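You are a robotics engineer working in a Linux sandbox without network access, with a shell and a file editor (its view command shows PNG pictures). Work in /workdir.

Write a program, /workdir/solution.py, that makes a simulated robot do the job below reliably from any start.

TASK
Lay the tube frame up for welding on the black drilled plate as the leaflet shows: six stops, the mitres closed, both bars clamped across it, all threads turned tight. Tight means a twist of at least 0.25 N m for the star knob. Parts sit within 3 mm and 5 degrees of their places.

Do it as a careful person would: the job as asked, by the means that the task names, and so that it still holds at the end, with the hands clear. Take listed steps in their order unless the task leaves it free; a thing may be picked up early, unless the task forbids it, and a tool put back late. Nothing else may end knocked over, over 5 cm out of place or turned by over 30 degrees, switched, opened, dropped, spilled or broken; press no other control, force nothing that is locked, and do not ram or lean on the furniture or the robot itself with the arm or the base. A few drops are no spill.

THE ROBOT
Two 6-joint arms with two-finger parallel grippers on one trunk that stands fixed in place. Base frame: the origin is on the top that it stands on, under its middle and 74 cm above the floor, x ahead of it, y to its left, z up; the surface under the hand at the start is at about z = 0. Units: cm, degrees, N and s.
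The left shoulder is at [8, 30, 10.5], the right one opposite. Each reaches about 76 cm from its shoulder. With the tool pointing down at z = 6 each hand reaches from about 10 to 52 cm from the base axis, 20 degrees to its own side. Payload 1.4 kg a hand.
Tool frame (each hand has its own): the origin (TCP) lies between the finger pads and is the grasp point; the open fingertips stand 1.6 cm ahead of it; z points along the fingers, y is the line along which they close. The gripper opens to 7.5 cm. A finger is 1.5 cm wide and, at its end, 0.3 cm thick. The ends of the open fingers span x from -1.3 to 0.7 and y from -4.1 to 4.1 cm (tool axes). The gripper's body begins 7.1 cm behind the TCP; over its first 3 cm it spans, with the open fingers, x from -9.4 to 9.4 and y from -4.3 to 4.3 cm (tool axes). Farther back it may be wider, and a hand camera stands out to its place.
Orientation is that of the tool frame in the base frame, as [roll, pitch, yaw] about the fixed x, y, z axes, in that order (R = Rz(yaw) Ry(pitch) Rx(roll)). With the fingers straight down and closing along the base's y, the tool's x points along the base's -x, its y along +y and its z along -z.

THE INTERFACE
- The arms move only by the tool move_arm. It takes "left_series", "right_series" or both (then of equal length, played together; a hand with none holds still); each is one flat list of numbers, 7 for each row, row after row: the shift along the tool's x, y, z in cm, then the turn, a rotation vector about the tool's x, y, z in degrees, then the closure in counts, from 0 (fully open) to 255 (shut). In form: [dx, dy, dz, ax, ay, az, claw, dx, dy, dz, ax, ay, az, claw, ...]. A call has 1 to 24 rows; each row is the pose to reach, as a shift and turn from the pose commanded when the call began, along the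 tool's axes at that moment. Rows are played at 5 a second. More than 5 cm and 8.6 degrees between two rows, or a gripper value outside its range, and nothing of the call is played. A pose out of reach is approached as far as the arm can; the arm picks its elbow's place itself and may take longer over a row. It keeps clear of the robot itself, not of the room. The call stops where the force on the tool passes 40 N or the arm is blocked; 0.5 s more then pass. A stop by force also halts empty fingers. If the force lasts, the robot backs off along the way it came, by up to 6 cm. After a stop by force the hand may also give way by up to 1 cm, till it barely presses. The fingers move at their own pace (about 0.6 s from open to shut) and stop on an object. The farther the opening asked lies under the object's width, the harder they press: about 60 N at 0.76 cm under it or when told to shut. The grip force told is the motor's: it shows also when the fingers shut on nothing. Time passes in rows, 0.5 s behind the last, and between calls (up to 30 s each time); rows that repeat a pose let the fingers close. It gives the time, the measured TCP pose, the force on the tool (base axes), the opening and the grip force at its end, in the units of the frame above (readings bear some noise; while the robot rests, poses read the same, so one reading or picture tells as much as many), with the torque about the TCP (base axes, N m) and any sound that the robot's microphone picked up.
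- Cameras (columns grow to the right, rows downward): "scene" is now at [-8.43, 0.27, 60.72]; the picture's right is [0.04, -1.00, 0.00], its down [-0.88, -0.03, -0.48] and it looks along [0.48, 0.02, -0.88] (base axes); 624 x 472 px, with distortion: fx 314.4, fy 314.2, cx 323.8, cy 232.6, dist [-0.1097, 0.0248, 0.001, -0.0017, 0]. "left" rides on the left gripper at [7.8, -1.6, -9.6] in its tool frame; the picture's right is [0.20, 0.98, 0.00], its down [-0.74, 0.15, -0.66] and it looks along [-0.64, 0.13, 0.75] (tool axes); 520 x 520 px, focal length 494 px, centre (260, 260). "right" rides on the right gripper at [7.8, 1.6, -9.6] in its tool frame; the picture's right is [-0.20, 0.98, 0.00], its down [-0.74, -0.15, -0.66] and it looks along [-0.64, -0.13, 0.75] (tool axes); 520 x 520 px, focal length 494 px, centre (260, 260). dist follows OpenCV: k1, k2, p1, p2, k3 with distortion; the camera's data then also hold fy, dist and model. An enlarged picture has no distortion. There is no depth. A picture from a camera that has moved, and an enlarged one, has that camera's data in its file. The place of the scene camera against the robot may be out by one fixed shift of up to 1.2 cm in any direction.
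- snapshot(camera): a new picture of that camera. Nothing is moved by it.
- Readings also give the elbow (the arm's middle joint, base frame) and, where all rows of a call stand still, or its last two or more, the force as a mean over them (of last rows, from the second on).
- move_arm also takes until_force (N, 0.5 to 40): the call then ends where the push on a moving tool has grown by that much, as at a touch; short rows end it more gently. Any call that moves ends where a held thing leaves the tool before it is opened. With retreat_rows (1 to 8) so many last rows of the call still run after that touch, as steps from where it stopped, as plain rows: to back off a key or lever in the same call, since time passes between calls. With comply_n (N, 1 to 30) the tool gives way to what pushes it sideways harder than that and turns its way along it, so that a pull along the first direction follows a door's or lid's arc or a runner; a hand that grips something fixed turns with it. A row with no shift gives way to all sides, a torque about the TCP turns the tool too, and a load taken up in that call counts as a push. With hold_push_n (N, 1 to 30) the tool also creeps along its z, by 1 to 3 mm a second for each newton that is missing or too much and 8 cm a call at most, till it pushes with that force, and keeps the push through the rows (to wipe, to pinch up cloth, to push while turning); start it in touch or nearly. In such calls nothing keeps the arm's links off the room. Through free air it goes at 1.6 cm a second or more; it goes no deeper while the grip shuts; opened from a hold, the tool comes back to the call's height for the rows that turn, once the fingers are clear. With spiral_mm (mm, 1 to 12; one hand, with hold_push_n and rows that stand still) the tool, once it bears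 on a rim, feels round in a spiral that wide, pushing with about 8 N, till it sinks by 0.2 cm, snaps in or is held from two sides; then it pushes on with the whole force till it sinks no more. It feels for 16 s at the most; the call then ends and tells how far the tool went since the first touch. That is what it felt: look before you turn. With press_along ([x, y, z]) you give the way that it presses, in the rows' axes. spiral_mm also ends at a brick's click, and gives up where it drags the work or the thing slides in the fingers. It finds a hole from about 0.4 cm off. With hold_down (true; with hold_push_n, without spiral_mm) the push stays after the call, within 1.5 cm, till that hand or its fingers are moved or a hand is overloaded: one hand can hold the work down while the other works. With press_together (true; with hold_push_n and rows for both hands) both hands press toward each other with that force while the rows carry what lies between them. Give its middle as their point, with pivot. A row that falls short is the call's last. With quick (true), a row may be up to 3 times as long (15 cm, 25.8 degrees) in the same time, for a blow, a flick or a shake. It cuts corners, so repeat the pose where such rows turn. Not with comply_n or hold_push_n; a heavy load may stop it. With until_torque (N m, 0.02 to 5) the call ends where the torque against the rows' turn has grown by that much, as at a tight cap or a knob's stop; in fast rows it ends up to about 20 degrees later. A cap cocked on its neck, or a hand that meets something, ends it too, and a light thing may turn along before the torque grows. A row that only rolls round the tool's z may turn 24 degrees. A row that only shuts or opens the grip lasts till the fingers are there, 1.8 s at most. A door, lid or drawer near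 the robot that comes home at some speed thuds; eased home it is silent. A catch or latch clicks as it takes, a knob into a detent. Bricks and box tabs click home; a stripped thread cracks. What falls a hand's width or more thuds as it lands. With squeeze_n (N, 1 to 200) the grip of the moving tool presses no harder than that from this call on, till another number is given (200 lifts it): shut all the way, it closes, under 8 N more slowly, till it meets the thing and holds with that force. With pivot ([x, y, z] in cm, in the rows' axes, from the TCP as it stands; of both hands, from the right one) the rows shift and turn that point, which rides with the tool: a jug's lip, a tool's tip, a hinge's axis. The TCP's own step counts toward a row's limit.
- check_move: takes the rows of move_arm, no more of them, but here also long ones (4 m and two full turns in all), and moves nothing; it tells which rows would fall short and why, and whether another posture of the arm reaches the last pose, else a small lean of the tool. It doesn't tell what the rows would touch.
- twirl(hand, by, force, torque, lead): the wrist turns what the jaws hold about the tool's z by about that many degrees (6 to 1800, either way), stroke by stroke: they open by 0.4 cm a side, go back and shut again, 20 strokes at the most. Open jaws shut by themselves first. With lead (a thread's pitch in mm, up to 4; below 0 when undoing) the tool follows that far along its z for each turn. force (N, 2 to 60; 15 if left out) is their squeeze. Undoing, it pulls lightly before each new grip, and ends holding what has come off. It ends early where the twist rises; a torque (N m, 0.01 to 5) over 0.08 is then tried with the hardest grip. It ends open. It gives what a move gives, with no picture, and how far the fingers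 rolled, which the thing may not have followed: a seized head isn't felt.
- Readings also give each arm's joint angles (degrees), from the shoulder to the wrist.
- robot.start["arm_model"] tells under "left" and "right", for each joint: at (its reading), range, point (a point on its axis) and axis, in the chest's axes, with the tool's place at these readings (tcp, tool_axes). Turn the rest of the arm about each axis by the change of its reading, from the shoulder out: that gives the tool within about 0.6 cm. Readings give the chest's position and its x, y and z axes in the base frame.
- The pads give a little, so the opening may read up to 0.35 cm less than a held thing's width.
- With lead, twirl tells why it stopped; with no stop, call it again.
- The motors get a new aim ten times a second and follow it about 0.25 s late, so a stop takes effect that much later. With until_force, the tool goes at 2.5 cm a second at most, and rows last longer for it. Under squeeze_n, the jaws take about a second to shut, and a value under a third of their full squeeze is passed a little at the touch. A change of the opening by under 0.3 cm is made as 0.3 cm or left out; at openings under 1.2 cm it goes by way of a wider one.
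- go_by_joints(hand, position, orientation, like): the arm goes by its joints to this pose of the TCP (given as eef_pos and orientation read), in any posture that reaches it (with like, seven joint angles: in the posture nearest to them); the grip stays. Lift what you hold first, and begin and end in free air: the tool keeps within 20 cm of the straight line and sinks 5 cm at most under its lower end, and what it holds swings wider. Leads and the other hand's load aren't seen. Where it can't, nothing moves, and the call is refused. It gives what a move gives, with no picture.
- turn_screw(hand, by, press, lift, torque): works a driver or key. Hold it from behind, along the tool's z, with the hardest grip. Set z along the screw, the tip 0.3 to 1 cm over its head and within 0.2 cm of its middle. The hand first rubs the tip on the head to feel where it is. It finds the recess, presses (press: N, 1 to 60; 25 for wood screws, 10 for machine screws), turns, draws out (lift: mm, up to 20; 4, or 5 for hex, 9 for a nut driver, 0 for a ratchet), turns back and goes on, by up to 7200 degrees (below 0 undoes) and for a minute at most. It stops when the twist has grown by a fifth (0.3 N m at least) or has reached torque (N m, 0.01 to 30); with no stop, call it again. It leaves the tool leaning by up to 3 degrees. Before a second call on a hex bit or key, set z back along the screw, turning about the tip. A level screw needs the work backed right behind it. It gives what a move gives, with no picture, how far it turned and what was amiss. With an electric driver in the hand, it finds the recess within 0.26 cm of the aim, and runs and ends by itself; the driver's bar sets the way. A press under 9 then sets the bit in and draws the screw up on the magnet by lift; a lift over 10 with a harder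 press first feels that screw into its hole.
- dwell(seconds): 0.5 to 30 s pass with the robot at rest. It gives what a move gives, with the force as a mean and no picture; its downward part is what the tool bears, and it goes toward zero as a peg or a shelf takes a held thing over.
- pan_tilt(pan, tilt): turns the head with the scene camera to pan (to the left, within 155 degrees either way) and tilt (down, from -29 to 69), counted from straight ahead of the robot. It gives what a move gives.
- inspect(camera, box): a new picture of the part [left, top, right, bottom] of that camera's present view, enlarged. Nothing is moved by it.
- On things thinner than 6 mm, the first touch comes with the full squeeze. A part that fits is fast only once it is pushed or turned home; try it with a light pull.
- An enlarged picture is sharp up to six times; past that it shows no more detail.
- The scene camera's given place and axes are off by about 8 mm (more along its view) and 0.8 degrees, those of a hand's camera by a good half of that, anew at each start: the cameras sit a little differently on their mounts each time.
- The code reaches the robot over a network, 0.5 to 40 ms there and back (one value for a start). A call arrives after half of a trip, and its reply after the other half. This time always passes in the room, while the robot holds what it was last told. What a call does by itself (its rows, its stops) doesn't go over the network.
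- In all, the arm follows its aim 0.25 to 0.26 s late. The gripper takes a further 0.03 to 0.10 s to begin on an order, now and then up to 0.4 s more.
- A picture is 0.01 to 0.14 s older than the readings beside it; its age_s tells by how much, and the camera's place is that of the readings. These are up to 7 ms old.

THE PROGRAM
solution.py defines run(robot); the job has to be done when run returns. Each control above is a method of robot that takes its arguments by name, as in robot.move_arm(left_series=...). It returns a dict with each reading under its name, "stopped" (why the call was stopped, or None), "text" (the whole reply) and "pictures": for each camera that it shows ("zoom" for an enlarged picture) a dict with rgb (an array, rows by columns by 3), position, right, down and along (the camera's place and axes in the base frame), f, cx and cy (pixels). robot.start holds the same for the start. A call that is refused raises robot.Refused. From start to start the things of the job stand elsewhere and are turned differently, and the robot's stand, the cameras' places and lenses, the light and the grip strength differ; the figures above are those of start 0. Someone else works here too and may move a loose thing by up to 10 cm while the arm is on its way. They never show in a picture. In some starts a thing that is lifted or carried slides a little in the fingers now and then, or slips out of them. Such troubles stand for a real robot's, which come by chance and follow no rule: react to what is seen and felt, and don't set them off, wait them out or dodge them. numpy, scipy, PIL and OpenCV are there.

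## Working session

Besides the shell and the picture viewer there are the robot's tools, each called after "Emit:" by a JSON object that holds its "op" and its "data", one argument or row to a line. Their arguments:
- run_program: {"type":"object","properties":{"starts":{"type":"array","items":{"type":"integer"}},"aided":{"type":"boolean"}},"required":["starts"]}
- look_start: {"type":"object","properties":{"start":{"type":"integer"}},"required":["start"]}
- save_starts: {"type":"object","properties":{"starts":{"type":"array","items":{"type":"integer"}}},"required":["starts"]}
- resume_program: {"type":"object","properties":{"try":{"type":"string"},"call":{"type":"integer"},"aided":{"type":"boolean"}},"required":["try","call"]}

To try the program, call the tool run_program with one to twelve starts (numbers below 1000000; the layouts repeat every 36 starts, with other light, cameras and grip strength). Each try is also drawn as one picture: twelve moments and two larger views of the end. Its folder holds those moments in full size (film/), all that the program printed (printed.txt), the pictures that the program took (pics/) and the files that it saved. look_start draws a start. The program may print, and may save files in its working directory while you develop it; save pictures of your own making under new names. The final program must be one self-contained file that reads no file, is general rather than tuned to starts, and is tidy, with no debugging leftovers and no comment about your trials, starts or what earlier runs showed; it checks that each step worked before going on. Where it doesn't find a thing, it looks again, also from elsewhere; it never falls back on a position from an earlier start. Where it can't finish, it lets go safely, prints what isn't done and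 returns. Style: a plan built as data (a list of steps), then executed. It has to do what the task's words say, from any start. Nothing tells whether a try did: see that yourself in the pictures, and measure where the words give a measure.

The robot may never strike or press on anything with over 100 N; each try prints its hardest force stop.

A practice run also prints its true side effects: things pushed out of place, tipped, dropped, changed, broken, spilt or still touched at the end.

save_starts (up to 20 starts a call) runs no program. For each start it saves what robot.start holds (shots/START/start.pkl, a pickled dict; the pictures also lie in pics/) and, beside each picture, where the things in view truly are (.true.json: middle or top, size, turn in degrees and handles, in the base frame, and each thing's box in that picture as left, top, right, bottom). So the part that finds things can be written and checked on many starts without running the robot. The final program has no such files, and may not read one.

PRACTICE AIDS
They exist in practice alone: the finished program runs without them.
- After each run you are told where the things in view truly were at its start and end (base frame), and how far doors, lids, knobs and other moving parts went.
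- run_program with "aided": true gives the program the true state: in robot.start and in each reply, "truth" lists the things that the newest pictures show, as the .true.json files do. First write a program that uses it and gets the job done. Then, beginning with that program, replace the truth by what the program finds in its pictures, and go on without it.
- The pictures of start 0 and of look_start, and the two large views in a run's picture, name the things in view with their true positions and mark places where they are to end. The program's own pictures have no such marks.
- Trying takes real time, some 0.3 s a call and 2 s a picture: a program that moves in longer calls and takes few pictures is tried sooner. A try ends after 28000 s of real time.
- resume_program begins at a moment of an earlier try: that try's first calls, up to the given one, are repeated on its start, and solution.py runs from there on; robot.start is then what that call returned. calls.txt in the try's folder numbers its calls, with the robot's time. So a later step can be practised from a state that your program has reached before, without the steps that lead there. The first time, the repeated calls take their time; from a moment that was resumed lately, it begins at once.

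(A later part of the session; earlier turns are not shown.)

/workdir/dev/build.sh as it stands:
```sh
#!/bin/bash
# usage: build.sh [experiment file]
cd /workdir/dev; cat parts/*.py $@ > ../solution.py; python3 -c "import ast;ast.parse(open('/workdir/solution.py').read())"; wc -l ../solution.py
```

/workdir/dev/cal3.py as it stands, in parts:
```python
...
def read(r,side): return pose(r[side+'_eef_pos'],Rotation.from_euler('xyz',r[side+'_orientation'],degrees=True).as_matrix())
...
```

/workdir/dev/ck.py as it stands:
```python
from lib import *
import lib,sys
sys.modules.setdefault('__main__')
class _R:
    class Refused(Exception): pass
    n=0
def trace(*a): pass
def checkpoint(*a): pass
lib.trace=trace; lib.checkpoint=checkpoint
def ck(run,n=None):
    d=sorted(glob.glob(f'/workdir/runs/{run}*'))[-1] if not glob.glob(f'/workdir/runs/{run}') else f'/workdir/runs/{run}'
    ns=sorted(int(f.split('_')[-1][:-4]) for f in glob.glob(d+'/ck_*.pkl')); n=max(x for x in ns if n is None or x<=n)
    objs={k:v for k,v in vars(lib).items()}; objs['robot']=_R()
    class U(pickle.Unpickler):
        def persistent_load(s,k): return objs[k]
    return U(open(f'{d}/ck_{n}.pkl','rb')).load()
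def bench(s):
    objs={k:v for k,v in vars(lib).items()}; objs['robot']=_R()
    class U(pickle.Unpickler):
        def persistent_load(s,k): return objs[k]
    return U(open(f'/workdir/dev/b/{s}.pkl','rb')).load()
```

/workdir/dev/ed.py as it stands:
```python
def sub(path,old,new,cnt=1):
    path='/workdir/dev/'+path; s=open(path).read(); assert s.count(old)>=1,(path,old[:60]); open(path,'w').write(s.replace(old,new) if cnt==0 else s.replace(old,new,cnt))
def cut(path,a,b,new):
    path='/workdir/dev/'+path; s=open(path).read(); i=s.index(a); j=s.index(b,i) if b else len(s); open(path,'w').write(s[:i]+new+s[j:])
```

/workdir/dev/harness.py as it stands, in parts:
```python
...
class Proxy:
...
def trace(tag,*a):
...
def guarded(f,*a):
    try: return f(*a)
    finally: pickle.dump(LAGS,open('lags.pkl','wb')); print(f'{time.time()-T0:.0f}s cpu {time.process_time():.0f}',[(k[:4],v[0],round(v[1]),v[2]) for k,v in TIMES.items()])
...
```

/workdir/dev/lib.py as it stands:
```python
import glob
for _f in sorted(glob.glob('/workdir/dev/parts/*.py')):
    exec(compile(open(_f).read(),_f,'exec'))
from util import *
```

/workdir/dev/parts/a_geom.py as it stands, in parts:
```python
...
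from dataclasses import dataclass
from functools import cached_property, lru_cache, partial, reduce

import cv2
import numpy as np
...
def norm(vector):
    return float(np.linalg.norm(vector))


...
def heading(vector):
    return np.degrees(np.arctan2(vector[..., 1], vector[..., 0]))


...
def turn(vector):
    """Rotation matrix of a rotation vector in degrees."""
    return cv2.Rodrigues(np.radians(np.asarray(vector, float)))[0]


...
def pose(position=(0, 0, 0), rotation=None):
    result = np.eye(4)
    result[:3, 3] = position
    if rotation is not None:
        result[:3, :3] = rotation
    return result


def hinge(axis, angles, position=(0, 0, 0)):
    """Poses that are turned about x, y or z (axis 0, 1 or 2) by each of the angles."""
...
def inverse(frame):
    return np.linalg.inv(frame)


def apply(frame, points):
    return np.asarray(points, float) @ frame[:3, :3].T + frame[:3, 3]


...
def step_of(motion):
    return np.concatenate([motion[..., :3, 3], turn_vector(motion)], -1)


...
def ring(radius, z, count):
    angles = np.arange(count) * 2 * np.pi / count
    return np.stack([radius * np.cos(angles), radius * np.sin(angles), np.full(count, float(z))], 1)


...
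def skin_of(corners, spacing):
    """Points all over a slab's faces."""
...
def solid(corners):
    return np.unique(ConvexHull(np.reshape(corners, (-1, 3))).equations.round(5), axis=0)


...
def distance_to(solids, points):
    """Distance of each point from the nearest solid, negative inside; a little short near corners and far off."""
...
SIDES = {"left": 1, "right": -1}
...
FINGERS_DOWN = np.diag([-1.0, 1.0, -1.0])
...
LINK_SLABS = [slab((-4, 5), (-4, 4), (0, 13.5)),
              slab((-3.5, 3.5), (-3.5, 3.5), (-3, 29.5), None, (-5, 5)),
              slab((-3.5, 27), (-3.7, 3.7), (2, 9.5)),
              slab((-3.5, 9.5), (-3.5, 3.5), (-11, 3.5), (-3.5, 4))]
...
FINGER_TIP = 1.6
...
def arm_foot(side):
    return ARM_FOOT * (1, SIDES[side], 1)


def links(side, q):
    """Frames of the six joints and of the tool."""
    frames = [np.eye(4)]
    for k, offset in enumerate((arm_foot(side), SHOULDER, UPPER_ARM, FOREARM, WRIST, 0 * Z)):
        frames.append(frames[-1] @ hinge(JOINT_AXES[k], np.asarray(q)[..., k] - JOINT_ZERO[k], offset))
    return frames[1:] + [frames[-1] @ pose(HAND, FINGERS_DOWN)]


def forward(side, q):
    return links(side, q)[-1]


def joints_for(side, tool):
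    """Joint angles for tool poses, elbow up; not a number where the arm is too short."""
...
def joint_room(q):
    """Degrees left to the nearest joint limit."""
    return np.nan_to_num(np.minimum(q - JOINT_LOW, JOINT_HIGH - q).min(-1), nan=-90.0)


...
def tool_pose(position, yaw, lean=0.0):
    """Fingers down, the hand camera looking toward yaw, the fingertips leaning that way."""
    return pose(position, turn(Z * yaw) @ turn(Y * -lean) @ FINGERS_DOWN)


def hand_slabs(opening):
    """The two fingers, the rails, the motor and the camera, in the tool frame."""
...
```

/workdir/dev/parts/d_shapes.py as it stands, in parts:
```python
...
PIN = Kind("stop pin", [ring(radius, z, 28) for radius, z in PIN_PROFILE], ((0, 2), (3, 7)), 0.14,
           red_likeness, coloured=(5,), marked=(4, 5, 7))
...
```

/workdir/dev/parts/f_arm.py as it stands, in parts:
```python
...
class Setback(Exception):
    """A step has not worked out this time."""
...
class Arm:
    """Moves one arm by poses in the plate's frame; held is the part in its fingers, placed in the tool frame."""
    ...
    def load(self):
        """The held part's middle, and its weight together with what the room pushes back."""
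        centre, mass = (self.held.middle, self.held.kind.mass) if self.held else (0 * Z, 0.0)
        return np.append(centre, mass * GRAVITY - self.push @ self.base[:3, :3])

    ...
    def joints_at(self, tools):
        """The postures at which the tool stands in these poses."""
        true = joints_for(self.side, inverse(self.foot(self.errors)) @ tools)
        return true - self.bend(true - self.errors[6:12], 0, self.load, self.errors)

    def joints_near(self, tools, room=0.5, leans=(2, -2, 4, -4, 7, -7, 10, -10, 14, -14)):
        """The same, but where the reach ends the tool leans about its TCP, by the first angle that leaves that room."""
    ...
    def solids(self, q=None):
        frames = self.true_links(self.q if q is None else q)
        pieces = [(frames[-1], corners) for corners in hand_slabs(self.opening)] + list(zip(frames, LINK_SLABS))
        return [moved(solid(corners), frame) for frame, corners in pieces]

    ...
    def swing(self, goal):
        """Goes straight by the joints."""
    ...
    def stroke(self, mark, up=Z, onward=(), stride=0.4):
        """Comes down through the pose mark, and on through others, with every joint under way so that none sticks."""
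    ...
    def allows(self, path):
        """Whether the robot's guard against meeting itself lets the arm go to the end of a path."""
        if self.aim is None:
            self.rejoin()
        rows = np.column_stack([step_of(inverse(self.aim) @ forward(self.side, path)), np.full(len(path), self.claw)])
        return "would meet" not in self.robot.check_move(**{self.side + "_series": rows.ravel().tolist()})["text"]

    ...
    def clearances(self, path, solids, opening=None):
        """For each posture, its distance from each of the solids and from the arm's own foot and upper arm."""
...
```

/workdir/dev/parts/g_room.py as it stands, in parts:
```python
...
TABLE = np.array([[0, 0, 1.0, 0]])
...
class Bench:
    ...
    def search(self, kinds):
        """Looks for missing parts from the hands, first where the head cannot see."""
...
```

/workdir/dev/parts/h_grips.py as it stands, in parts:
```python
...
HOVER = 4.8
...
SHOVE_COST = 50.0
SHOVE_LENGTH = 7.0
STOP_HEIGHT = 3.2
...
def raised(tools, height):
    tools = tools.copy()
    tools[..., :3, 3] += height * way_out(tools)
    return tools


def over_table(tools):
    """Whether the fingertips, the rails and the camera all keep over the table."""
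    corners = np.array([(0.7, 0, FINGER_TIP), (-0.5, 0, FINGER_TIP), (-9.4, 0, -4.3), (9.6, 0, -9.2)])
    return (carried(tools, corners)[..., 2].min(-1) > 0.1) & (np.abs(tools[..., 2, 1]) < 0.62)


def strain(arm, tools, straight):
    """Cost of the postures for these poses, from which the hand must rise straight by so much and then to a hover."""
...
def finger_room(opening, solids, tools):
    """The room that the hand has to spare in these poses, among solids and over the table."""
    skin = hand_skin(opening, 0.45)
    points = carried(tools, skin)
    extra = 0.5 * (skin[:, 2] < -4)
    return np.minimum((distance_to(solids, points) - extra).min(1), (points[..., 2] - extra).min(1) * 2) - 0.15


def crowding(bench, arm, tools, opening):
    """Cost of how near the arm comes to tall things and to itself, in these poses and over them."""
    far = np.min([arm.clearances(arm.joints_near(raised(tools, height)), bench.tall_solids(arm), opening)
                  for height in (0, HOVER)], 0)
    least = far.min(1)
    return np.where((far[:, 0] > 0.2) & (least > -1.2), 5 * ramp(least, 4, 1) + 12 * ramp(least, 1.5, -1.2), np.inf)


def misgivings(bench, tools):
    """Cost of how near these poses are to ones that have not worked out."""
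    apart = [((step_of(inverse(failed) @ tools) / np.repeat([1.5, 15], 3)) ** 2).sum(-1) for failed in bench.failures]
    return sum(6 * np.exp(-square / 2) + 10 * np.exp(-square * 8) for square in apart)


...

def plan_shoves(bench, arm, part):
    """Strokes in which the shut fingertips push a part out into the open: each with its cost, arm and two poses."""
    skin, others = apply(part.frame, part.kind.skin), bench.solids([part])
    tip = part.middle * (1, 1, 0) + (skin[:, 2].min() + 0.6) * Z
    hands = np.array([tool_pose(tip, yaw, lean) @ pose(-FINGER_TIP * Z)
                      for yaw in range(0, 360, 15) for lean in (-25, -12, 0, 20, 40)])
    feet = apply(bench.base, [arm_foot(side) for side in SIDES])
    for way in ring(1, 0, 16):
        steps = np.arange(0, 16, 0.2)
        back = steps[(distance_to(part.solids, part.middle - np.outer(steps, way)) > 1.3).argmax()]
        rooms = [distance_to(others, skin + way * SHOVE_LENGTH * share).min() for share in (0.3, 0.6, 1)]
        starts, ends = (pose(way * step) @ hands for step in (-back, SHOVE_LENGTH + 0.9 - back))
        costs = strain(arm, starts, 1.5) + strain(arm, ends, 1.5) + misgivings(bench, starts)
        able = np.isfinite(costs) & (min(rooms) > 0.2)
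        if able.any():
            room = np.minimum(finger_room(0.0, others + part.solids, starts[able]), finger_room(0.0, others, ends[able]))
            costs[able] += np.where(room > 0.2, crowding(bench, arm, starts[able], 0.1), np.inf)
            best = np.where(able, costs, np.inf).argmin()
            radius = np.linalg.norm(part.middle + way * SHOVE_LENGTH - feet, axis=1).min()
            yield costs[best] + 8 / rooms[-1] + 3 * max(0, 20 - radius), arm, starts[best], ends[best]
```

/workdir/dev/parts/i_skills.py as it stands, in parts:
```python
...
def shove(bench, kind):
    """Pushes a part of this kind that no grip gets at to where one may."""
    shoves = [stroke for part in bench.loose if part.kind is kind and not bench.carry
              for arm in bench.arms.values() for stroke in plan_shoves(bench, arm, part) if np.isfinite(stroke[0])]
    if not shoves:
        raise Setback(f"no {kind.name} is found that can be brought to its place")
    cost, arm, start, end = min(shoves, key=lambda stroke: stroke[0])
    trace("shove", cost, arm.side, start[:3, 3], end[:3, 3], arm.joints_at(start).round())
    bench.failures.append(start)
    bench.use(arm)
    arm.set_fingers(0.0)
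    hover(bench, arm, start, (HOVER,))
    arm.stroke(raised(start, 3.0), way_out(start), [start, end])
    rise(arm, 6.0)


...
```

```bash
cd /workdir/runs; grep -v "stops so far\| head \|pano" 037_start3/trace.txt | cut -c1-260 | head -70
```

```text
[193] STEP 4 set the six stops 378.10 420.70
[193] carry stop pin right None 65.00 [-17.21 -23.53   1.2 ] [-32.32  21.04   1.2 ] [-52. -20. 150.  62.   8. -32.] [ 89.  21. 104.  24.  11.  21.] 7.50
[196] TEXT move_arm ["right hand out of reach, approached as far as the arm can: row 7 (row 7: the arm would meet the robot's body; short by 0.5 cm and 5.0 degrees)"]
[198] TEXT move_arm ["right hand out of reach, approached as far as the arm can: row 1 (row 1: the arm would meet the robot's body; short by 0.6 cm and 5.0 degrees)"]
[200] TEXT move_arm ["right hand out of reach, approached as far as the arm can: row 1 (row 1: the arm would meet the robot's body; short by 0.6 cm and 5.0 degrees)"]
[200] carry stop pin right None 80.88 [-17.21 -23.53   1.2 ] [-32.32  21.04   1.2 ] [-52. -20. 150.  62.   8. -32.] [ 89.  21. 104.  24.  11.  21.] 7.50
[203] TEXT move_arm ["right hand out of reach, approached as far as the arm can: row 1 (row 1: the arm would meet the robot's body; short by 0.7 cm and 6.0 degrees)"]
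[205] TEXT move_arm ["right hand out of reach, approached as far as the arm can: row 1 (row 1: the arm would meet the robot's body; short by 0.6 cm and 6.0 degrees)"]
[207] TEXT move_arm ["right hand out of reach, approached as far as the arm can: row 1 (row 1: the arm would meet the robot's body; short by 0.7 cm and 5.0 degrees)"]
[207] shove 41.77 right [-21.06 -26.54   2.16] [-18.04 -19.24   2.16] [-67. -23. 150.  62.   7. -34.]
[211] TEXT move_arm ["right hand out of reach, approached as far as the arm can: row 5 (row 5: the arm would meet the robot's body; short by 0.3 cm and 1.0 degrees)"]
[213] TEXT move_arm ["right hand out of reach, approached as far as the arm can: row 1 (row 1: the arm would meet the robot's body; short by 0.7 cm and 1.0 degrees)"]
[215] TEXT move_arm ["right hand out of reach, approached as far as the arm can: row 1 (row 1: the arm would meet the robot's body; short by 1.0 cm and 1.0 degrees)"]
[215] SETBACK the right hand cannot get to a pose on its way
[239] stock [('clamp ', 43.2, -58.8, 0.7, 0, 0.97), ('blue b', 30.9, -35.6, 1.4, 0, 0.81), ('clamp ', 17.5, -47.2, 0.7, 0, 0.44), ('short ', 33.8, 37.0, 1.2, 0, 0.98), ('long t', 38.3, 14.2, 1.2, 0, 0.95), ('star k', 28.6, -61.3, 1.5, 0, 0.94), ('star k', 37.9
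[239] truth [('stop p', 34.5, 6.0, 5.0, -4.0, 0), ('stop p', 24.5, 1.0, 5.0, -17.0, 0), ('stop p', 34.5, -24.0, 5.0, -73.0, 0), ('stop p', 44.5, -19.0, 5.0, 62.0, 0), ('stop p', 24.5, -19.0, 5.0, -61.0, 0), ('long m', 37.0, 14.5, 1.3, -3.0, 0), ('long m', 32.9
[239] STEP 4 set the six stops 480.60 492.10
[239] shove 47.13 right [-20.98 -26.21   2.2 ] [-17.96 -18.91   2.2 ] [-52. -34. 152.  62.  -1. -35.]
[242] TEXT move_arm ["right hand out of reach, approached as far as the arm can: row 8 (row 8: the arm would meet the robot's body; short by 0.5 cm and 1.0 degrees)"]
[244] TEXT move_arm ["right hand out of reach, approached as far as the arm can: row 1 (row 1: the arm would meet the robot's body; short by 0.5 cm and 1.0 degrees)"]
[246] TEXT move_arm ["right hand out of reach, approached as far as the arm can: row 1 (row 1: the arm would meet the robot's body; short by 0.6 cm and 1.0 degrees)"]
[248] TEXT move_arm ["right hand out of reach, approached as far as the arm can: row 1 (row 1: the arm would meet the robot's body; short by 0.9 cm and 2.0 degrees)"]
[248] SETBACK the right hand cannot get to a pose on its way
[272] stock [('clamp ', 43.2, -58.8, 0.7, 0, 0.97), ('blue b', 30.9, -35.6, 1.4, 0, 0.8), ('clamp ', 17.5, -47.2, 0.7, 0, 0.44), ('star k', 28.6, -61.3, 1.5, 0, 0.98), ('short ', 33.8, 37.0, 1.2, 0, 0.98), ('long t', 38.3, 14.2, 1.2, 0, 0.93), ('short ', 39.5,
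[272] truth [('stop p', 34.5, 6.0, 5.0, -4.0, 0), ('stop p', 24.5, 1.0, 5.0, -17.0, 0), ('stop p', 34.5, -24.0, 5.0, -73.0, 0), ('stop p', 44.5, -19.0, 5.0, 62.0, 0), ('stop p', 24.5, -19.0, 5.0, -61.0, 0), ('long m', 37.0, 14.5, 1.3, -3.0, 0), ('long m', 32.9
[272] STEP 4 set the six stops 527.30 539.70
[272] shove 48.97 right [-19.91 -26.22   2.2 ] [-19.91 -18.32   2.2 ] [-17. -29. 150.  59.  -0.  35.]
[276] TEXT move_arm ["right hand out of reach, approached as far as the arm can: row 5 (row 5: the arm would meet the robot's body; short by 0.4 cm and 1.0 degrees)"]
[278] TEXT move_arm ["right hand out of reach, approached as far as the arm can: row 1 (row 1: the arm would meet the robot's body; short by 0.6 cm and 1.0 degrees)"]
[280] TEXT move_arm ["right hand out of reach, approached as far as the arm can: row 1 (row 1: the arm would meet the robot's body; short by 0.8 cm and 1.0 degrees)"]
[280] SETBACK the right hand cannot get to a pose on its way
[304] stock [('clamp ', 43.2, -58.8, 0.7, 0, 0.97), ('blue b', 30.9, -35.6, 1.4, 0, 0.81), ('clamp ', 17.5, -47.2, 0.7, 0, 0.49), ('short ', 33.8, 37.0, 1.2, 0, 0.98), ('long t', 38.3, 14.2, 1.3, 0, 0.95), ('star k', 28.6, -61.3, 1.5, 0, 0.94), ('star k', 37.9
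[304] truth [('stop p', 34.5, 6.0, 5.0, -4.0, 0), ('stop p', 24.5, 1.0, 5.0, -17.0, 0), ('stop p', 34.5, -24.0, 5.0, -73.0, 0), ('stop p', 44.5, -19.0, 5.0, 62.0, 0), ('stop p', 24.5, -19.0, 5.0, -61.0, 0), ('long m', 37.0, 14.5, 1.3, -3.0, 0), ('long m', 32.9
[304] STEP 4 set the six stops 575.80 588.90
[304] shove 50.80 right [-19.91 -26.23   2.2 ] [-19.91 -18.33   2.2 ] [-54. -37. 153.  64.  -1. -62.]
[308] TEXT move_arm ["right hand out of reach, approached as far as the arm can: row 1 (row 1: the arm would meet the robot's body; short by 0.8 cm and 3.0 degrees)"]
[310] TEXT move_arm ["right hand out of reach, approached as far as the arm can: row 1 (row 1: the arm would meet the robot's body; short by 0.6 cm and 2.0 degrees)"]
[312] TEXT move_arm ["right hand out of reach, approached as far as the arm can: row 1 (row 1: the arm would meet the robot's body; short by 0.8 cm and 1.0 degrees)"]
[312] SETBACK the right hand cannot get to a pose on its way
```

```bash
cd /workdir/dev; cat expK.py; cat keep.py; ls ../runs/033_start3 ../runs/032_start25 ../runs/033_start25
```

```text
def main(robot):
    b=Bench(robot); survey(b); out=[]
    p=min([p for p in b.loose if p.kind is PIN],key=lambda p:norm(apply(inverse(b.base),p.middle)[:2]-(14,-32))); h=HANDLING[PIN]
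    for side in ('right','left'):
        a=b.arms[side]; b.use(a); res=[]
        for skew in ((0,-12,12,-24,24,-33,33) if p.tilt<45 else (0,)):
            tools=p.frame@h.spins@nudge_about(pose(1.6*p.kind.middle),skew*np.eye(6)[3])@h.grips[:,None]; st=np.broadcast_to(np.arange(len(h.grips))[:,None],tools.shape[:2])
            ok=over_table(tools); T=tools[ok]; st=st[ok]; jr=joint_room(a.joints_at(T)); T,st=T[jr>2],st[jr>2]
            for s in np.unique(st):
                w=float(span(PIN,h.grips[s]))+abs(skew)/20+0.7; t=T[st==s]
                cl=a.clearances(a.joints_at(t),b.tall_solids(a),w).min(1); room=finger_room(w,[x for q in b.loose if q.kind is BLOCK for x in q.solids]+b.fixtures,t)
                res+=[(c,skew,s,q,w,r) for c,q,r in zip(cl,a.joints_at(t),room) if r>(0 if p.tilt<45 else -1) and c>-2.5]
        res=sorted(res,key=lambda r:-r[0])[:200]; res=res[::max(1,len(res)//50)]
        texts=[[] for r in res]
        for where in ('parked','near'):
            if where=='near':
                b.travel(a,a.joints_at(b.base@(tool_pose((26,-30,16),0,0) if side=='right' else tool_pose((20,-18,18),-75,40))))
            if a.aim is None: a.rejoin()
            for r,tx in zip(res,texts):
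                rows=step_of(inverse(a.aim)@forward(side,np.linspace(a.q,r[3],2 if where=='parked' else 5)[1:])); rows=np.column_stack([rows,np.full(len(rows),round(255*(1-r[4]/7.5)))])
                tx.append(robot.check_move(**{side+'_series':rows.ravel().tolist()})['text'])
        out+=[(side,*r,*tx) for r,tx in zip(res,texts)]
        pickle.dump(out,open('keep.pkl','wb'))
    b.use(None)
def run(robot): guarded(main,Proxy(robot))
from ck import *
import re,collections
o=pickle.load(open('/workdir/runs/032_start25/keep.pkl','rb'))
sl=hand_slabs(4.0); sk=[skin_of(c,0.7) for c in sl]
names=['f0','f1','rail','motor','cam']
def local(x):
    side,q,f,t,qs=x; fr=links(side,q); own=links('right',q if side=='right' else qs['right'])
    return [[apply(inverse(own[k])@fr[-1],s) for s in sk] for k in (0,1)],fr
if __name__=='__main__':
  for side in SIDES:
    rows=[]
    for x in o:
        if x[0]!=side: continue
        L,fr=local(x); best=min(((distance_to([solid(LINK_SLABS[k])],L[k][j]).min(),k,j) for k in (0,1) for j in range(5)))
        d=distance_to([solid(LINK_SLABS[best[1]])],L[best[1]][best[2]]); i=d.argmin()
        m=re.search(r'meet the (\w+).*?short by ([\d.]+)',x[3]); rows.append((best[1],best[2],round(float(best[0]),1),round(float(x[2]),1),L[best[1]][best[2]][i].round(1).tolist(),sk[best[2]][i].round(1).tolist(),m.groups() if m else ''))
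    for r in sorted(rows):
        if (r[-1] and r[2]>-1.3) or (not r[-1] and r[2]<-0.9): print(side,r[0],names[r[1]],*r[2:])
../runs/032_start25:
calls.txt
film
film.png
keep.pkl
lags.pkl
pics
printed.txt
solution.py
tr
trace.txt

../runs/033_start25:
calls.txt
film
film.png
keep.pkl
lags.pkl
pics
printed.txt
solution.py
tr
trace.txt

../runs/033_start3:
calls.txt
film
film.png
keep.pkl
lags.pkl
pics
printed.txt
solution.py
tr
trace.txt
```

```bash
cd /workdir/dev; cat > expK2.py <<'E'
def main(robot):
    a=Arm(robot,'right',np.eye(4)); a.other=a; d=np.random.default_rng(1); out=[]
    home=a.joints_at(tool_pose((31,-30,10),0,0)); a.swing(home)
    n=40000; u=d.uniform(-1,1,(n,6))
    T=np.array([pose((6+14+8*x[0],-30,6.5+5*x[1]))@hinge(2,125*x[2])@hinge(1,-50*x[3])@hinge(0,25*x[4]**3)@pose(rotation=FINGERS_DOWN) for x in u])
    q=joints_for('right',T); ok=(joint_room(q)>1)&over_table(T); q=q[ok]; ops=np.array([0.1,4.0,7.5])[d.integers(0,3,len(q))]
    c=np.zeros(len(q))
    for o in (0.1,4.0,7.5): c[ops==o]=a.clearances(q[ops==o],[TABLE],o)[:,1:].min(1)
    k=np.flatnonzero((c>-2.2)&(c<2.0))[:1300]; print(len(k))
    for i in k:
        rows=step_of(inverse(a.aim)@forward('right',np.linspace(a.q,q[i],4)[1:])); rows=np.column_stack([rows,np.full(len(rows),round(255*(1-ops[i]/7.5)))])
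        out.append((q[i],ops[i],c[i],robot.check_move(right_series=rows.ravel().tolist())['text']))
    pickle.dump(out,open('keep.pkl','wb'))
def run(robot): guarded(main,Proxy(robot))
E
sed -i 's/^def main(robot):/trace=lambda *a: None\ndef main(robot):/' expK2.py; ./build.sh harness.py expK2.py
```

```text
2655 ../solution.py
```

Emit:
{"op": "run_program", "data": {
  "starts": [3],
  "aided": true
}}

```text
start 3: the program ran to its end; ended at 22 s after 1302 calls; force stops 0; side effects: none; picture: runs/038_start3/film.png
truly, at the start (base frame, cm): stop pin middle [15.4, -18.9, 2.7], turned 11.0 degrees; stop pin middle [30.6, -48.3, 2.7], turned -16.0 degrees; stop pin middle [18.4, -9.8, 2.7], turned -12.0 degrees; stop pin middle [26.2, -28.6, 2.7], turned -148.0 degrees; stop pin middle [48.5, -41.1, 2.7], turned -135.0 degrees; stop pin middle [14.6, -32.6, 1.2], turned 92.0 degrees; long mitred tube middle [37.0, 14.5, 1.3], turned -3.0 degrees; long mitred tube middle [32.9, 19.8, 1.3], turned -3.0 degrees; short mitred tube middle [38.1, 27.2, 1.3], turned 6.0 degrees; short mitred tube middle [32.3, 37.2, 1.3], turned 162.0 degrees; orange clamp bar middle [42.6, -58.5, 0.7], turned 94.0 degrees; orange clamp bar middle [16.8, -47.1, 0.7], turned -143.0 degrees; star knob middle [28.0, -61.1, 1.5], turned -27.0 degrees; star knob middle [37.1, -46.8, 1.5], turned -131.0 degrees
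truly, at the end (base frame, cm): stop pin middle [15.4, -18.9, 2.7], turned 11.0 degrees; stop pin middle [30.6, -48.3, 2.7], turned -16.0 degrees; stop pin middle [18.4, -9.8, 2.7], turned -12.0 degrees; stop pin middle [26.2, -28.6, 2.7], turned -148.0 degrees; stop pin middle [48.5, -41.1, 2.7], turned -135.0 degrees; stop pin middle [14.6, -32.6, 1.2], turned 92.0 degrees; long mitred tube middle [37.0, 14.5, 1.3], turned -3.0 degrees; long mitred tube middle [32.9, 19.8, 1.3], turned -3.0 degrees; short mitred tube middle [38.1, 27.2, 1.3], turned 6.0 degrees; short mitred tube middle [32.3, 37.2, 1.3], turned 162.0 degrees; orange clamp bar middle [42.6, -58.5, 0.7], turned 94.0 degrees; star knob middle [37.1, -46.8, 1.5], turned -131.0 degrees; frame leaflet middle [65.7, -9.6, 13.3], turned -94.0 degrees
1300
240s cpu 7 [('go_b', 1, 1, 0), ('move', 1, 2, 9), ('chec', 1300, 232, 3900)]
```

```bash
cd /workdir/dev; cat > keep2.py <<'E'
from ck import *
import re,collections
np.set_printoptions(precision=2,suppress=True,linewidth=170)
o=pickle.load(open('/workdir/runs/038_start3/keep.pkl','rb'))
rows=[]
for q,op,c,t in o:
    m=re.search(r"short: row ([\d, ]+) \(row (\d+): ([^;]*); short by ([\d.]+) cm and ([\d.]+)",t)
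    rows.append((q,op,c,m.groups() if m else None))
if __name__=='__main__':
    print(collections.Counter((r[3][0],r[3][2]) if r[3] else None for r in rows))
    for lo in np.arange(-2.2,2,0.4):
        s=[r for r in rows if lo<=r[2]<lo+0.4]; print(round(lo,1),len(s),np.mean([bool(r[3]) for r in s]).round(2))
    names=['f0','f1','rail','motor','cam']
    res=[]
    for q,op,c,m in rows:
        fr=links('right',q); sk=[skin_of(x,0.7) for x in hand_slabs(op)]
        D=np.array([[distance_to([solid(LINK_SLABS[k])],apply(inverse(fr[k])@fr[-1],s)).min() for s in sk] for k in (0,1)])
        k,j=np.unravel_index(D.argmin(),D.shape); res.append((k,j,D.min(),bool(m),op))
    res=np.array(res)
    for k in (0,1):
        for j in range(5):
            s=res[(res[:,0]==k)&(res[:,1]==j)]
            if len(s): print(k,names[j],len(s),[f'{lo:.1f}:{s[(s[:,2]>=lo)&(s[:,2]<lo+0.5),3].sum():.0f}/{((s[:,2]>=lo)&(s[:,2]<lo+0.5)).sum()}' for lo in np.arange(-2.5,2,0.5)])
E
OMP_NUM_THREADS=1 python3 keep2.py
```

```text
Counter({None: 701, ('3', "the arm would meet the robot's body"): 588, ('2, 3', "the arm would meet the robot's body"): 11})
-2.2 130 0.83
-1.8 136 0.88
-1.4 127 0.72
-1.0 132 0.77
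-0.6 114 0.65
-0.2 122 0.4
0.2 138 0.25
0.6 115 0.11
1.0 113 0.05
1.4 119 0.01
1.8 54 0.0
0 f0 10 ['-2.5:0/0', '-2.0:1/1', '-1.5:2/2', '-1.0:1/2', '-0.5:2/2', '0.0:0/1', '0.5:0/0', '1.0:0/1', '1.5:0/0']
0 f1 17 ['-2.5:0/0', '-2.0:1/1', '-1.5:4/4', '-1.0:1/2', '-0.5:1/2', '0.0:0/1', '0.5:0/2', '1.0:0/3', '1.5:0/1']
0 rail 72 ['-2.5:1/1', '-2.0:9/9', '-1.5:10/10', '-1.0:6/6', '-0.5:10/11', '0.0:8/11', '0.5:4/8', '1.0:0/7', '1.5:1/5']
0 cam 139 ['-2.5:2/3', '-2.0:9/13', '-1.5:6/10', '-1.0:8/14', '-0.5:3/13', '0.0:5/15', '0.5:1/19', '1.0:1/15', '1.5:0/25']
1 f0 59 ['-2.5:1/1', '-2.0:7/7', '-1.5:9/9', '-1.0:8/8', '-0.5:7/7', '0.0:5/7', '0.5:5/8', '1.0:1/5', '1.5:0/4']
1 f1 65 ['-2.5:1/1', '-2.0:5/5', '-1.5:4/4', '-1.0:6/6', '-0.5:7/8', '0.0:3/8', '0.5:3/8', '1.0:2/9', '1.5:1/12']
1 rail 348 ['-2.5:5/5', '-2.0:41/41', '-1.5:51/51', '-1.0:52/53', '-0.5:33/38', '0.0:23/38', '0.5:26/44', '1.0:4/32', '1.5:1/27']
1 cam 590 ['-2.5:17/20', '-2.0:54/75', '-1.5:54/78', '-1.0:30/57', '-0.5:24/61', '0.0:9/77', '0.5:1/79', '1.0:2/61', '1.5:0/58']
```

```bash
cd /workdir/dev; cat > keep3.py <<'E'
from keep2 import *
from scipy.optimize import minimize
Q=np.array([r[0] for r in rows]); OP=np.array([r[1] for r in rows]); B=np.array([bool(r[3]) for r in rows])
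fr=links('right',Q); M=[inverse(fr[k])@fr[-1] for k in (0,1)]
def pts(p):
    # corners/edges of fingers, rails, camera
    n=len(Q); h=OP/2; o=np.ones(n); P=[]
    def seg(a,b,r,m=5):
        for t in np.linspace(0,1,m): P.append(np.stack([(1-t)*a[i]*o+t*b[i]*o for i in range(3)]+[r*o],1))
    for s in (-1,1):
        seg((0,s*h,1.0),(p[0],s*(h+p[1]),p[2]),p[3],6)
    yy=np.maximum(p[4],h+p[5])
    seg((p[6],-yy,p[7]),(p[6],yy,p[7]),p[8])
    seg((p[9],p[10],p[11]),(p[12],p[13],p[14]),p[15],4)
    seg((p[16],-yy,p[17]),(p[16],yy,p[17]),p[18])
    return np.stack(P,1)
def box(L,c,hf):
    d=np.abs(L-c)-hf; return np.linalg.norm(np.maximum(d,0),axis=-1)+np.minimum(d.max(-1),0)
def dist(p):
    P=pts(p); out=[]
    for k in (0,1):
        L=np.einsum('nij,nmj->nmi',M[k][:,:3,:3],P[...,:3])+M[k][:,None,:3,3]
        if k==0: d=box(L,np.array([p[19],0,p[20]-20]),np.array([abs(p[21]),abs(p[22]),20]))-p[23]
        else: d=box(L,np.array([p[24],0,20+p[25]]),np.array([abs(p[26]),abs(p[27]),20]))-3-p[28]*L[...,2]/20
        out.append(d-P[...,3])
    return np.concatenate(out,1)
p0=np.array([-8,1,-4.3,0.7, 3.5,1.5,-8.5,-6.4,1.5, 8,-1,-10.9,8,2,-10.9,2, -0.5,-6.4,1.5, 0.5,11,2,1.5,2.5, 0,0,0.5,0.8,0.2])
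def loss(p):
    d=dist(p); d=-np.log(np.exp(-d*8).sum(1))/8
    return np.logaddexp(0,np.where(B,d,-d)/0.2).sum()+0.1*((p-p0)**2).sum()
r=minimize(loss,p0,method='L-BFGS-B',options=dict(maxiter=150)); p=r.x; d=dist(p).min(1)
print(p,r.fun,((d<0)!=B).sum()); print(np.sort(d[(d<0)!=B]))
print(collections.Counter(dist(p).argmin(1)[B].tolist()))
pickle.dump(p,open('/tmp/p.pkl','wb'))
E
time OMP_NUM_THREADS=1 python3 keep3.py
```

```text
[ -7.99   1.02  -4.32  -1.34   3.85   0.2   -5.87  -7.84   2.17   5.28   2.04 -11.31   7.23   1.58 -11.96   1.89  -1.01  -5.1    2.25   0.44  10.09   1.94   0.18   4.43
   1.48   3.49   1.98  -0.    -3.24] 128.02726250857796 47
[-1.07 -0.62 -0.46 -0.45 -0.41 -0.34 -0.33 -0.24 -0.22 -0.13 -0.12 -0.1  -0.08 -0.07 -0.06 -0.05 -0.03 -0.02 -0.02 -0.01  0.02  0.02  0.02  0.03  0.06  0.08  0.09  0.1
  0.12  0.12  0.13  0.14  0.18  0.18  0.19  0.19  0.19  0.2   0.2   0.2   0.21  0.21  0.28  0.43  0.49  0.52  0.69]
Counter({21: 156, 25: 147, 46: 70, 47: 40, 51: 29, 43: 26, 20: 25, 17: 22, 16: 21, 12: 21, 38: 8, 42: 8, 44: 5, 22: 4, 19: 4, 48: 3, 18: 2, 0: 2, 50: 2, 23: 1, 45: 1, 6: 1, 24: 1})
real	1m35.461s
user	1m28.378s
sys	0m7.019s
```

```bash
cd /workdir/dev; cat > keep4.py <<'E'
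import re
src=open('keep3.py').read().split('r=minimize')[0]; exec(src)
p=pickle.load(open('/tmp/p.pkl','rb'))
def guard(q,op):
    global Q,OP,M
    Q=q; OP=np.full(len(q),op); fr=links('right',Q); M=[inverse(fr[k])@fr[-1] for k in (0,1)]
    return dist(p).min(1)
if __name__=='__main__':
    b=ck('034_start3',193); a=b.arms['right']; part=[p for p in b.loose if p.kind is PIN][0]
    print(apply(inverse(b.base),part.middle),(inverse(b.base)@part.frame)[:3,2])
    skin, others = apply(part.frame, part.kind.skin), b.solids([part])
    tip = part.middle * (1, 1, 0) + (skin[:, 2].min() + 0.6) * Z
    H=[(yaw,lean,t) for yaw in range(0, 360, 15) for lean in (-35,-25, -12, 0, 20, 40) for t in (-30,-15,0,15,30)]
    hands = np.array([tool_pose(tip, yaw, lean)@hinge(0,t) @ pose(-FINGER_TIP * Z) for yaw,lean,t in H])
    for way in ring(1, 0, 16):
        steps = np.arange(0, 16, 0.2)
        back = steps[(distance_to(part.solids, part.middle - np.outer(steps, way)) > 1.3).argmax()]
        S,E=(pose(way * step) @ hands for step in (-back, SHOVE_LENGTH + 0.9 - back))
        mid=pose(way*(3-back))@hands
        T=[S,E,mid,raised(S,3),raised(S,5)]
        qs=[a.joints_at(t) for t in T]; ok=np.min([joint_room(q) for q in qs],0)>2
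        if not ok.any(): continue
        g=np.min([guard(q[ok],0.1) for q in qs],0); room=np.minimum(finger_room(0.0, others + part.solids, S[ok]), finger_room(0.0, others, E[ok]))
        g[room<0.2]=-9; i=np.argsort(-g)[:3]
        print(way[:2].round(1),[(H[np.flatnonzero(ok)[k]],g[k].round(1).item(),a.clearances(qs[0][ok][k][None],[TABLE],0.1)[0,1:].min().round(1).item()) for k in i],qs[0][ok][i[0]].round())
E
time OMP_NUM_THREADS=1 python3 keep4.py
```

```text
[ 15.47 -32.68   1.2 ] [-1.   -0.03  0.  ]
[1. 0.] [((285, -12, 0), -3.0, -3.299999952316284), ((285, -12, -15), -3.5, -3.4000000953674316), ((270, -12, 0), -3.9, -2.799999952316284)] [-58. -27. 152.  66.   3. -14.]
[0.9 0.4] [((285, -12, 0), -1.5, -3.299999952316284), ((300, 0, 15), -1.9, -2.700000047683716), ((300, 0, 0), -2.1, -3.200000047683716)] [-61. -23. 150.  64.   2. -10.]
[0.7 0.7] [((285, -12, 0), -1.1, -2.799999952316284), ((285, 0, 15), -1.3, -1.0), ((300, -12, 0), -1.3, -3.0999999046325684)] [-59. -19. 147.  62.   3. -13.]
[0.4 0.9] [((300, -12, 0), -0.6, -3.0999999046325684), ((30, 20, -30), -1.3, 1.2000000476837158), ((300, 0, 0), -1.4, -2.9000000953674316)] [-46. -14. 145.  61.   2. -10.]
[0. 1.] [((45, 20, -30), -1.3, 2.9000000953674316), ((315, -12, 0), -1.4, -2.799999952316284), ((30, 20, -30), -1.5, 2.0)] [-41.  -2. 138.  74.  19. 100.]
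[-0.4  0.9] [((30, 0, -15), -2.5, 1.7000000476837158), ((15, 20, -30), -2.6, 1.7000000476837158), ((15, 0, 0), -2.6, -1.2000000476837158)] [-23. -13. 142.  63.   9.  58.]
[-0.7  0.7] [((15, 0, -15), -2.7, 0.4000000059604645), ((30, 0, -15), -2.9, 2.200000047683716), ((345, 0, -30), -3.2, -1.2000000476837158)] [-26. -12. 141.  61.  11.  45.]
[-0.9  0.4] [((330, 0, -30), -3.0, -2.700000047683716), ((300, -12, -15), -3.6, -1.899999976158142), ((315, 0, -15), -3.7, -3.299999952316284)] [-51.  -9. 144.  57.  27.  27.]
[-1.  0.] [((285, -12, 0), -2.8, 1.7999999523162842), ((270, -12, 15), -3.3, 4.5), ((300, 0, 0), -3.4, 0.6000000238418579)] [-35. -12. 143.  58.   7. -37.]
[-0.9 -0.4] [((285, -12, 0), -1.4, 1.7999999523162842), ((300, 0, 0), -2.0, 0.800000011920929), ((315, 0, 0), -2.3, -0.20000000298023224)] [-31. -15. 145.  58.   8. -41.]
[-0.7 -0.7] [((315, 20, 15), -2.3, 0.20000000298023224), ((0, 0, -15), -2.8, -3.299999952316284), ((345, 0, 0), -3.3, -3.4000000953674316)] [ 20. -26. 149.  63. -24. -65.]
[-0.4 -0.9] [((30, 0, -15), -1.0, -0.800000011920929), ((300, 20, 15), -2.4, 0.10000000149011612), ((30, 0, 0), -2.6, -2.5999999046325684)] [ -6. -18. 145.  61.  12.  40.]
[-0. -1.] [((300, 20, 30), -1.4, 0.800000011920929), ((315, 20, 30), -1.6, 0.4000000059604645), ((90, -12, -15), -2.2, -0.10000000149011612)] [ 21.  -7. 142.  73. -22. -88.]
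[ 0.4 -0.9] [((120, -12, -30), -2.1, -0.10000000149011612), ((300, 20, 30), -2.4, 0.20000000298023224), ((45, 0, 0), -2.5, -2.5)] [ 45.  -4. 146.  71.  -2.  75.]
[ 0.7 -0.7] [((30, 0, 0), -3.1, -3.0999999046325684), ((345, 20, 30), -3.6, -2.700000047683716), ((45, 0, 0), -3.6, -3.0)] [ 14. -39. 154.  65.   0.  19.]
[ 0.9 -0.4] [((30, 0, 0), -4.3, -3.4000000953674316), ((135, -12, -30), -4.7, -3.0), ((45, 0, 0), -5.0, -3.299999952316284)] [ 10. -44. 155.  69.   0.  23.]
real	0m22.876s
user	0m15.639s
sys	0m7.144s
```

```bash
cd /workdir/dev; cat > keep5.py <<'E'
exec(open('keep4.py').read().split("if __name__")[0])
b=ck('034_start3',193); a=b.arms['right']; part=[p for p in b.loose if p.kind is PIN][0]
skin, others = apply(part.frame, part.kind.skin), b.solids([part])
for lvl in (0.3,0.7,1.2):
  tip = apply(part.frame,lvl*Z) * (1, 1, 0) + (skin[:, 2].min() + 0.6) * Z
  H=[(yaw,lean,t) for yaw in range(0, 360, 15) for lean in (-35,-25, -12, 0, 20, 40) for t in (0,)]
  hands = np.array([tool_pose(tip, yaw, lean)@hinge(0,t) @ pose(-FINGER_TIP * Z) for yaw,lean,t in H])
  for sg in (1,-1):
   for L in (3,7,16):
    way=sg*np.cross(Z,part.frame[:3,2])
    T=[pose(way*s)@hands for s in np.linspace(-2.3,L-1,7)]; T+=[raised(T[0],3),raised(T[0],5)]
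    qs=[a.joints_at(t) for t in T]; ok=np.min([joint_room(q) for q in qs],0)>2
    if not ok.any(): continue
    g=np.min([guard(q[ok],0.1) for q in qs],0); c=np.min([a.clearances(q[ok],[TABLE],0.1)[:,1:].min(1) for q in qs],0)
    i=np.argsort(-g)[:3]
    print(lvl,L,way[:2].round(1),[(H[np.flatnonzero(ok)[k]],g[k].round(1).item(),round(c[k].item(),1)) for k in i],qs[0][ok][i[0]].round())
E
time OMP_NUM_THREADS=1 python3 keep5.py
```

```text
0.3 3 [ 0. -1.] [((315, -35, 0), 2.7, 0.3), ((330, -35, 0), 2.2, 0.8), ((315, -25, 0), 1.8, -0.7)] [-26.  14. 132.  67.  11. -13.]
0.3 7 [ 0. -1.] [((315, -35, 0), 2.7, 0.3), ((330, -35, 0), 2.2, 0.8), ((315, -25, 0), 1.8, -0.7)] [-26.  14. 132.  67.  11. -13.]
0.3 16 [ 0. -1.] [((315, -35, 0), 2.7, 0.3), ((330, -35, 0), 2.2, 0.8), ((315, -25, 0), 1.9, -0.7)] [-26.  14. 132.  67.  11. -13.]
0.3 3 [-0.  1.] [((315, -35, 0), 2.8, 0.4), ((300, -35, 0), 2.4, -0.1), ((330, -35, 0), 2.2, 1.0)] [-35.  19. 126.  70.   6.  -5.]
0.3 7 [-0.  1.] [((315, -35, 0), 2.3, 0.1), ((330, -35, 0), 2.2, 0.5), ((345, -35, 0), 1.7, 1.2)] [-35.  19. 126.  70.   6.  -5.]
0.3 16 [-0.  1.] [((330, -35, 0), 2.2, 0.5), ((315, -35, 0), 1.9, 0.1), ((345, -35, 0), 1.7, 1.2)] [-27.  19. 125.  71.   2.   0.]
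0.7 3 [ 0. -1.] [((315, -35, 0), 2.4, 0.0), ((330, -35, 0), 1.9, 0.5), ((315, -25, 0), 1.5, -1.0)] [-26.  13. 133.  67.  11. -12.]
0.7 7 [ 0. -1.] [((315, -35, 0), 2.4, 0.0), ((330, -35, 0), 1.9, 0.5), ((315, -25, 0), 1.5, -0.9)] [-26.  13. 133.  67.  11. -12.]
0.7 16 [ 0. -1.] [((315, -35, 0), 2.4, 0.0), ((330, -35, 0), 1.9, 0.5), ((315, -25, 0), 1.6, -0.9)] [-26.  13. 133.  67.  11. -12.]
0.7 3 [-0.  1.] [((315, -35, 0), 2.5, 0.1), ((300, -35, 0), 2.1, -0.4), ((330, -35, 0), 1.9, 0.7)] [-35.  18. 127.  70.   5.  -5.]
0.7 7 [-0.  1.] [((330, -35, 0), 1.9, 0.2), ((315, -35, 0), 1.9, -0.2), ((345, -35, 0), 1.4, 0.9)] [-27.  19. 126.  71.   2.   1.]
0.7 16 [-0.  1.] [((330, -35, 0), 1.9, 0.2), ((315, -35, 0), 1.5, -0.3), ((345, -35, 0), 1.4, 0.9)] [-27.  19. 126.  71.   2.   1.]
1.2 3 [ 0. -1.] [((315, -35, 0), 2.1, -0.4), ((330, -35, 0), 1.5, 0.2), ((315, -25, 0), 1.1, -1.4)] [-27.  12. 134.  67.  10. -12.]
1.2 7 [ 0. -1.] [((315, -35, 0), 2.1, -0.4), ((330, -35, 0), 1.5, 0.2), ((315, -25, 0), 1.1, -1.2)] [-27.  12. 134.  67.  10. -12.]
1.2 16 [ 0. -1.] [((315, -35, 0), 2.1, -0.4), ((330, -35, 0), 1.5, 0.2), ((315, -25, 0), 1.2, -1.1)] [-27.  12. 134.  67.  10. -12.]
1.2 3 [-0.  1.] [((315, -35, 0), 2.1, -0.3), ((300, -35, 0), 1.7, -0.7), ((330, -35, 0), 1.5, 0.3)] [-36.  17. 128.  70.   5.  -4.]
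1.2 7 [-0.  1.] [((330, -35, 0), 1.5, -0.2), ((315, -35, 0), 1.4, -0.6), ((345, -35, 0), 1.0, 0.5)] [-28.  18. 127.  70.   1.   1.]
1.2 16 [-0.  1.] [((330, -35, 0), 1.5, -0.2), ((315, -35, 0), 1.0, -0.7), ((345, -35, 0), 1.0, 0.5)] [-28.  18. 127.  70.   1.   1.]
real	0m3.753s
user	0m3.097s
sys	0m0.588s
```

```bash
cd /workdir/dev; python3 - <<'E'
from ed import *
cut('parts/h_grips.py',"def plan_shoves(",None,'''def plan_shoves(bench, arm, part):
    """Strokes in which the shut fingertips push a part into the open, a lying pin by its shank: cost, arm and poses."""
    skin, others = apply(part.frame, part.kind.skin), bench.solids([part])
    lying = part.kind is PIN and part.tilt > 60
    target = apply(part.frame, 0.7 * Z) if lying else part.middle
    tip = target * (1, 1, 0) + (skin[:, 2].min() + 0.7) * Z
    hands = np.array([tool_pose(tip, yaw, lean) @ pose(-FINGER_TIP * Z)
                      for yaw in range(0, 360, 15) for lean in (-33, -22, 0, 20, 40)])
    feet = apply(bench.base, [arm_foot(side) for side in SIDES])
    ways = ring(1, 0, 4 if lying or part.kind.oblong else 12) @ turn(-Z * heading(part.frame[:3, 2 if lying else 0]))
    for way, length in product(ways, SHOVE_LENGTHS):
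        steps = np.arange(0, 16, 0.2)
        back = steps[(distance_to(part.solids, target - np.outer(steps, way)) > 1.4).argmax()]
        rooms = [distance_to(others, skin + way * step).min() for step in np.linspace(2, length, 6)]
        tools = np.array([pose(way * step) @ hands for step in np.linspace(-back, length + 1 - back, 4)])
        costs = strain(arm, tools, 1.5).max(0) + misgivings(bench, tools[0])
        able = np.isfinite(costs) & (min(rooms) > 0.2)
        if able.any():
            free = [finger_room(0.0, others + part.solids * (k == 0), poses[able]) > 0.1 for k, poses in enumerate(tools)]
            costs[able] += np.max([crowding(bench, arm, poses[able], 0.1) for poses in tools], 0) * 2
            able[able] = np.all(free, 0)
        radius = np.linalg.norm(part.middle + way * length - feet, axis=1).min()
        costs = np.where(able, costs + 8 / max(rooms[-1], 0.1) + 3 * max(0, 17 - radius) + length / 3, np.inf)
        yield costs.min(), arm, tools[:, costs.argmin()]
''')
sub('parts/h_grips.py',"SHOVE_LENGTH = 7.0","SHOVE_LENGTHS = (6.0, 11.0, 16.0)")
sub('parts/a_geom.py',"partial, reduce\n","partial, reduce\nfrom itertools import product\n")
sub('parts/i_skills.py',"cost, arm, start, end = min(","cost, arm, (start, *onward) = min(")
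sub('parts/i_skills.py',"start[:3, 3], end[:3, 3], arm","start[:3, 3], onward[-1][:3, 3], arm")
sub('parts/i_skills.py',"[start, end])","[start, *onward])")
E
export OMP_NUM_THREADS=1; python3 - <<'E'
exec(open('keep4.py').read().split("if __name__")[0])
import time
b=ck('034_start3',193)
part=[p for p in b.loose if p.kind is PIN][0]
t=time.time()
for a in b.arms.values():
    for c,_,T in plan_shoves(b,a,part):
        if np.isfinite(c): q=a.joints_at(T); print(a.side,round(c,1),apply(inverse(b.base),T[0,:3,3]),apply(inverse(b.base),T[-1,:3,3]),q[0].round(),guard(q,0.1),guard(a.joints_at(raised(T,4.8)),0.1))
print(time.time()-t)
E
```

```text
right 52.6 [ 17.53 -35.42   2.18] [ 17.32 -28.42   2.18] [-56.  -5. 142.  61.  12. -29.] [ 1.27 -0.48 -1.83 -2.45] [ 1.18 -0.31 -1.63 -2.23]
right 45.3 [ 17.53 -34.82   2.3 ] [ 17.18 -22.82   2.3 ] [-37. -26. 148.  58.  -0. -35.] [ 0.67 -1.66 -2.13 -0.8 ] [ 1.02 -1.18 -1.61  0.  ]
right 38.8 [ 17.53 -34.82   2.3 ] [ 17.04 -17.82   2.3 ] [-37. -26. 148.  58.  -0. -35.] [ 0.67 -2.16 -0.79  0.84] [ 1.02 -1.64 -0.37  1.44]
1.9494693279266357
```

```bash
cd /workdir/dev; python3 - <<'E'
from ed import *
sub('parts/h_grips.py',"""        costs = np.where(able, costs + 8 / max(rooms[-1], 0.1) + 3 * max(0, 17 - radius) + length / 3, np.inf)
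        yield costs.min(), arm, tools[:, costs.argmin()]
""","""        costs += 8 / max(rooms[-1], 0.1) + 3 * max(0, 17 - radius) + length / 3
        yield from ((costs[k], arm, tools[:, k]) for k in np.flatnonzero(able & np.isfinite(costs)))
""")
cut('parts/i_skills.py',"    shoves = [stroke for part","    bench.failures.append(start)","""    shoves = [stroke for part in bench.loose if part.kind is kind and not bench.carry
              for arm in bench.arms.values() for stroke in plan_shoves(bench, arm, part)]
    for cost, arm, (start, *onward) in sorted(shoves, key=lambda stroke: stroke[0])[:100]:
        path = arm.joints_near(np.array([raised(start, HOVER), start, *onward]))
        if arm.allows([*np.linspace(arm.q, path[0], 10)[1:-1], *path]):
            break
    else:
        raise Setback(f"no {kind.name} is found that can be brought to its place")
    trace("shove", cost, arm.side, start[:3, 3], onward[-1][:3, 3], arm.joints_at(start).round())
""")
sub('parts/f_arm.py',"forward(self.side, path)), np.full(len(path), self.claw)])\n        return \"would meet\"","forward(self.side, np.array(path))), np.full(len(path), self.claw)])\n        return \"would meet\"")
E
export OMP_NUM_THREADS=1; python3 - <<'E'
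exec(open('keep4.py').read().split("if __name__")[0])
import time
b=ck('034_start3',193)
part=[p for p in b.loose if p.kind is PIN][0]
t=time.time()
S=sorted([s for a in b.arms.values() for s in plan_shoves(b,a,part)],key=lambda s:s[0]); print(len(S))
for c,a,T in S:
        q=a.joints_at(T); print(a.side,round(c,1),apply(inverse(b.base),T[-1,:3,3]),q[0].round(),guard(q,0.1).min().round(1),guard(a.joints_at(raised(T,4.8)),0.1).min().round(1))
print(time.time()-t)
E
```

```text
17
right 38.8 [ 17.04 -17.82   2.3 ] [-37. -26. 148.  58.  -0. -35.] -2.2 -1.6
right 41.3 [ 17.03 -18.42   2.18] [-56.  -5. 142.  61.  12. -29.] -2.2 -2.0
right 45.0 [ 17.04 -17.82   2.3 ] [-33. -24. 147.  57.  -0. -24.] -1.3 -0.8
right 45.3 [ 17.18 -22.82   2.3 ] [-37. -26. 148.  58.  -0. -35.] -2.1 -1.6
right 49.6 [ 17.18 -22.82   2.3 ] [-40. -28. 149.  59.  -0. -47.] -2.4 -1.9
right 51.6 [ 17.18 -23.42   2.18] [-56.  -5. 142.  61.  12. -29.] -2.4 -2.2
right 52.6 [ 17.32 -28.42   2.18] [-56.  -5. 142.  61.  12. -29.] -2.4 -2.2
right 53.5 [ 17.33 -27.82   2.3 ] [-37. -26. 148.  58.  -0. -35.] -2.3 -1.7
right 54.3 [ 17.33 -27.82   2.3 ] [-40. -28. 149.  59.  -0. -47.] -2.6 -2.0
right 54.3 [ 17.18 -22.82   2.3 ] [-33. -24. 147.  57.  -0. -24.] -1.6 -1.1
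right 55.8 [ 17.04 -23.35   2.2 ] [-33. -31. 150.  68.  19. 112.] -2.4 -1.9
right 56.1 [ 17.19 -27.29   2.2 ] [-14. -43. 154.  59. -18. -57.] -2.8 -2.2
right 56.3 [ 17.33 -27.27   2.2 ] [-12. -39. 152.  62. -20. -74.] -2.5 -1.9
right 57.9 [ 17.18 -28.35   2.2 ] [-33. -31. 150.  68.  19. 112.] -2.5 -2.0
right 59.8 [ 17.17 -28.4    2.18] [-63. -10. 146.  60.  14. -37.] -2.8 -2.5
right 59.9 [ 17.33 -27.82   2.3 ] [-33. -24. 147.  57.  -0. -24.] -1.6 -1.1
right 60.4 [ 17.33 -27.82   2.3 ] [-43. -31. 150.  60.  -1. -59.] -3.3 -2.1
1.9369800090789795
```

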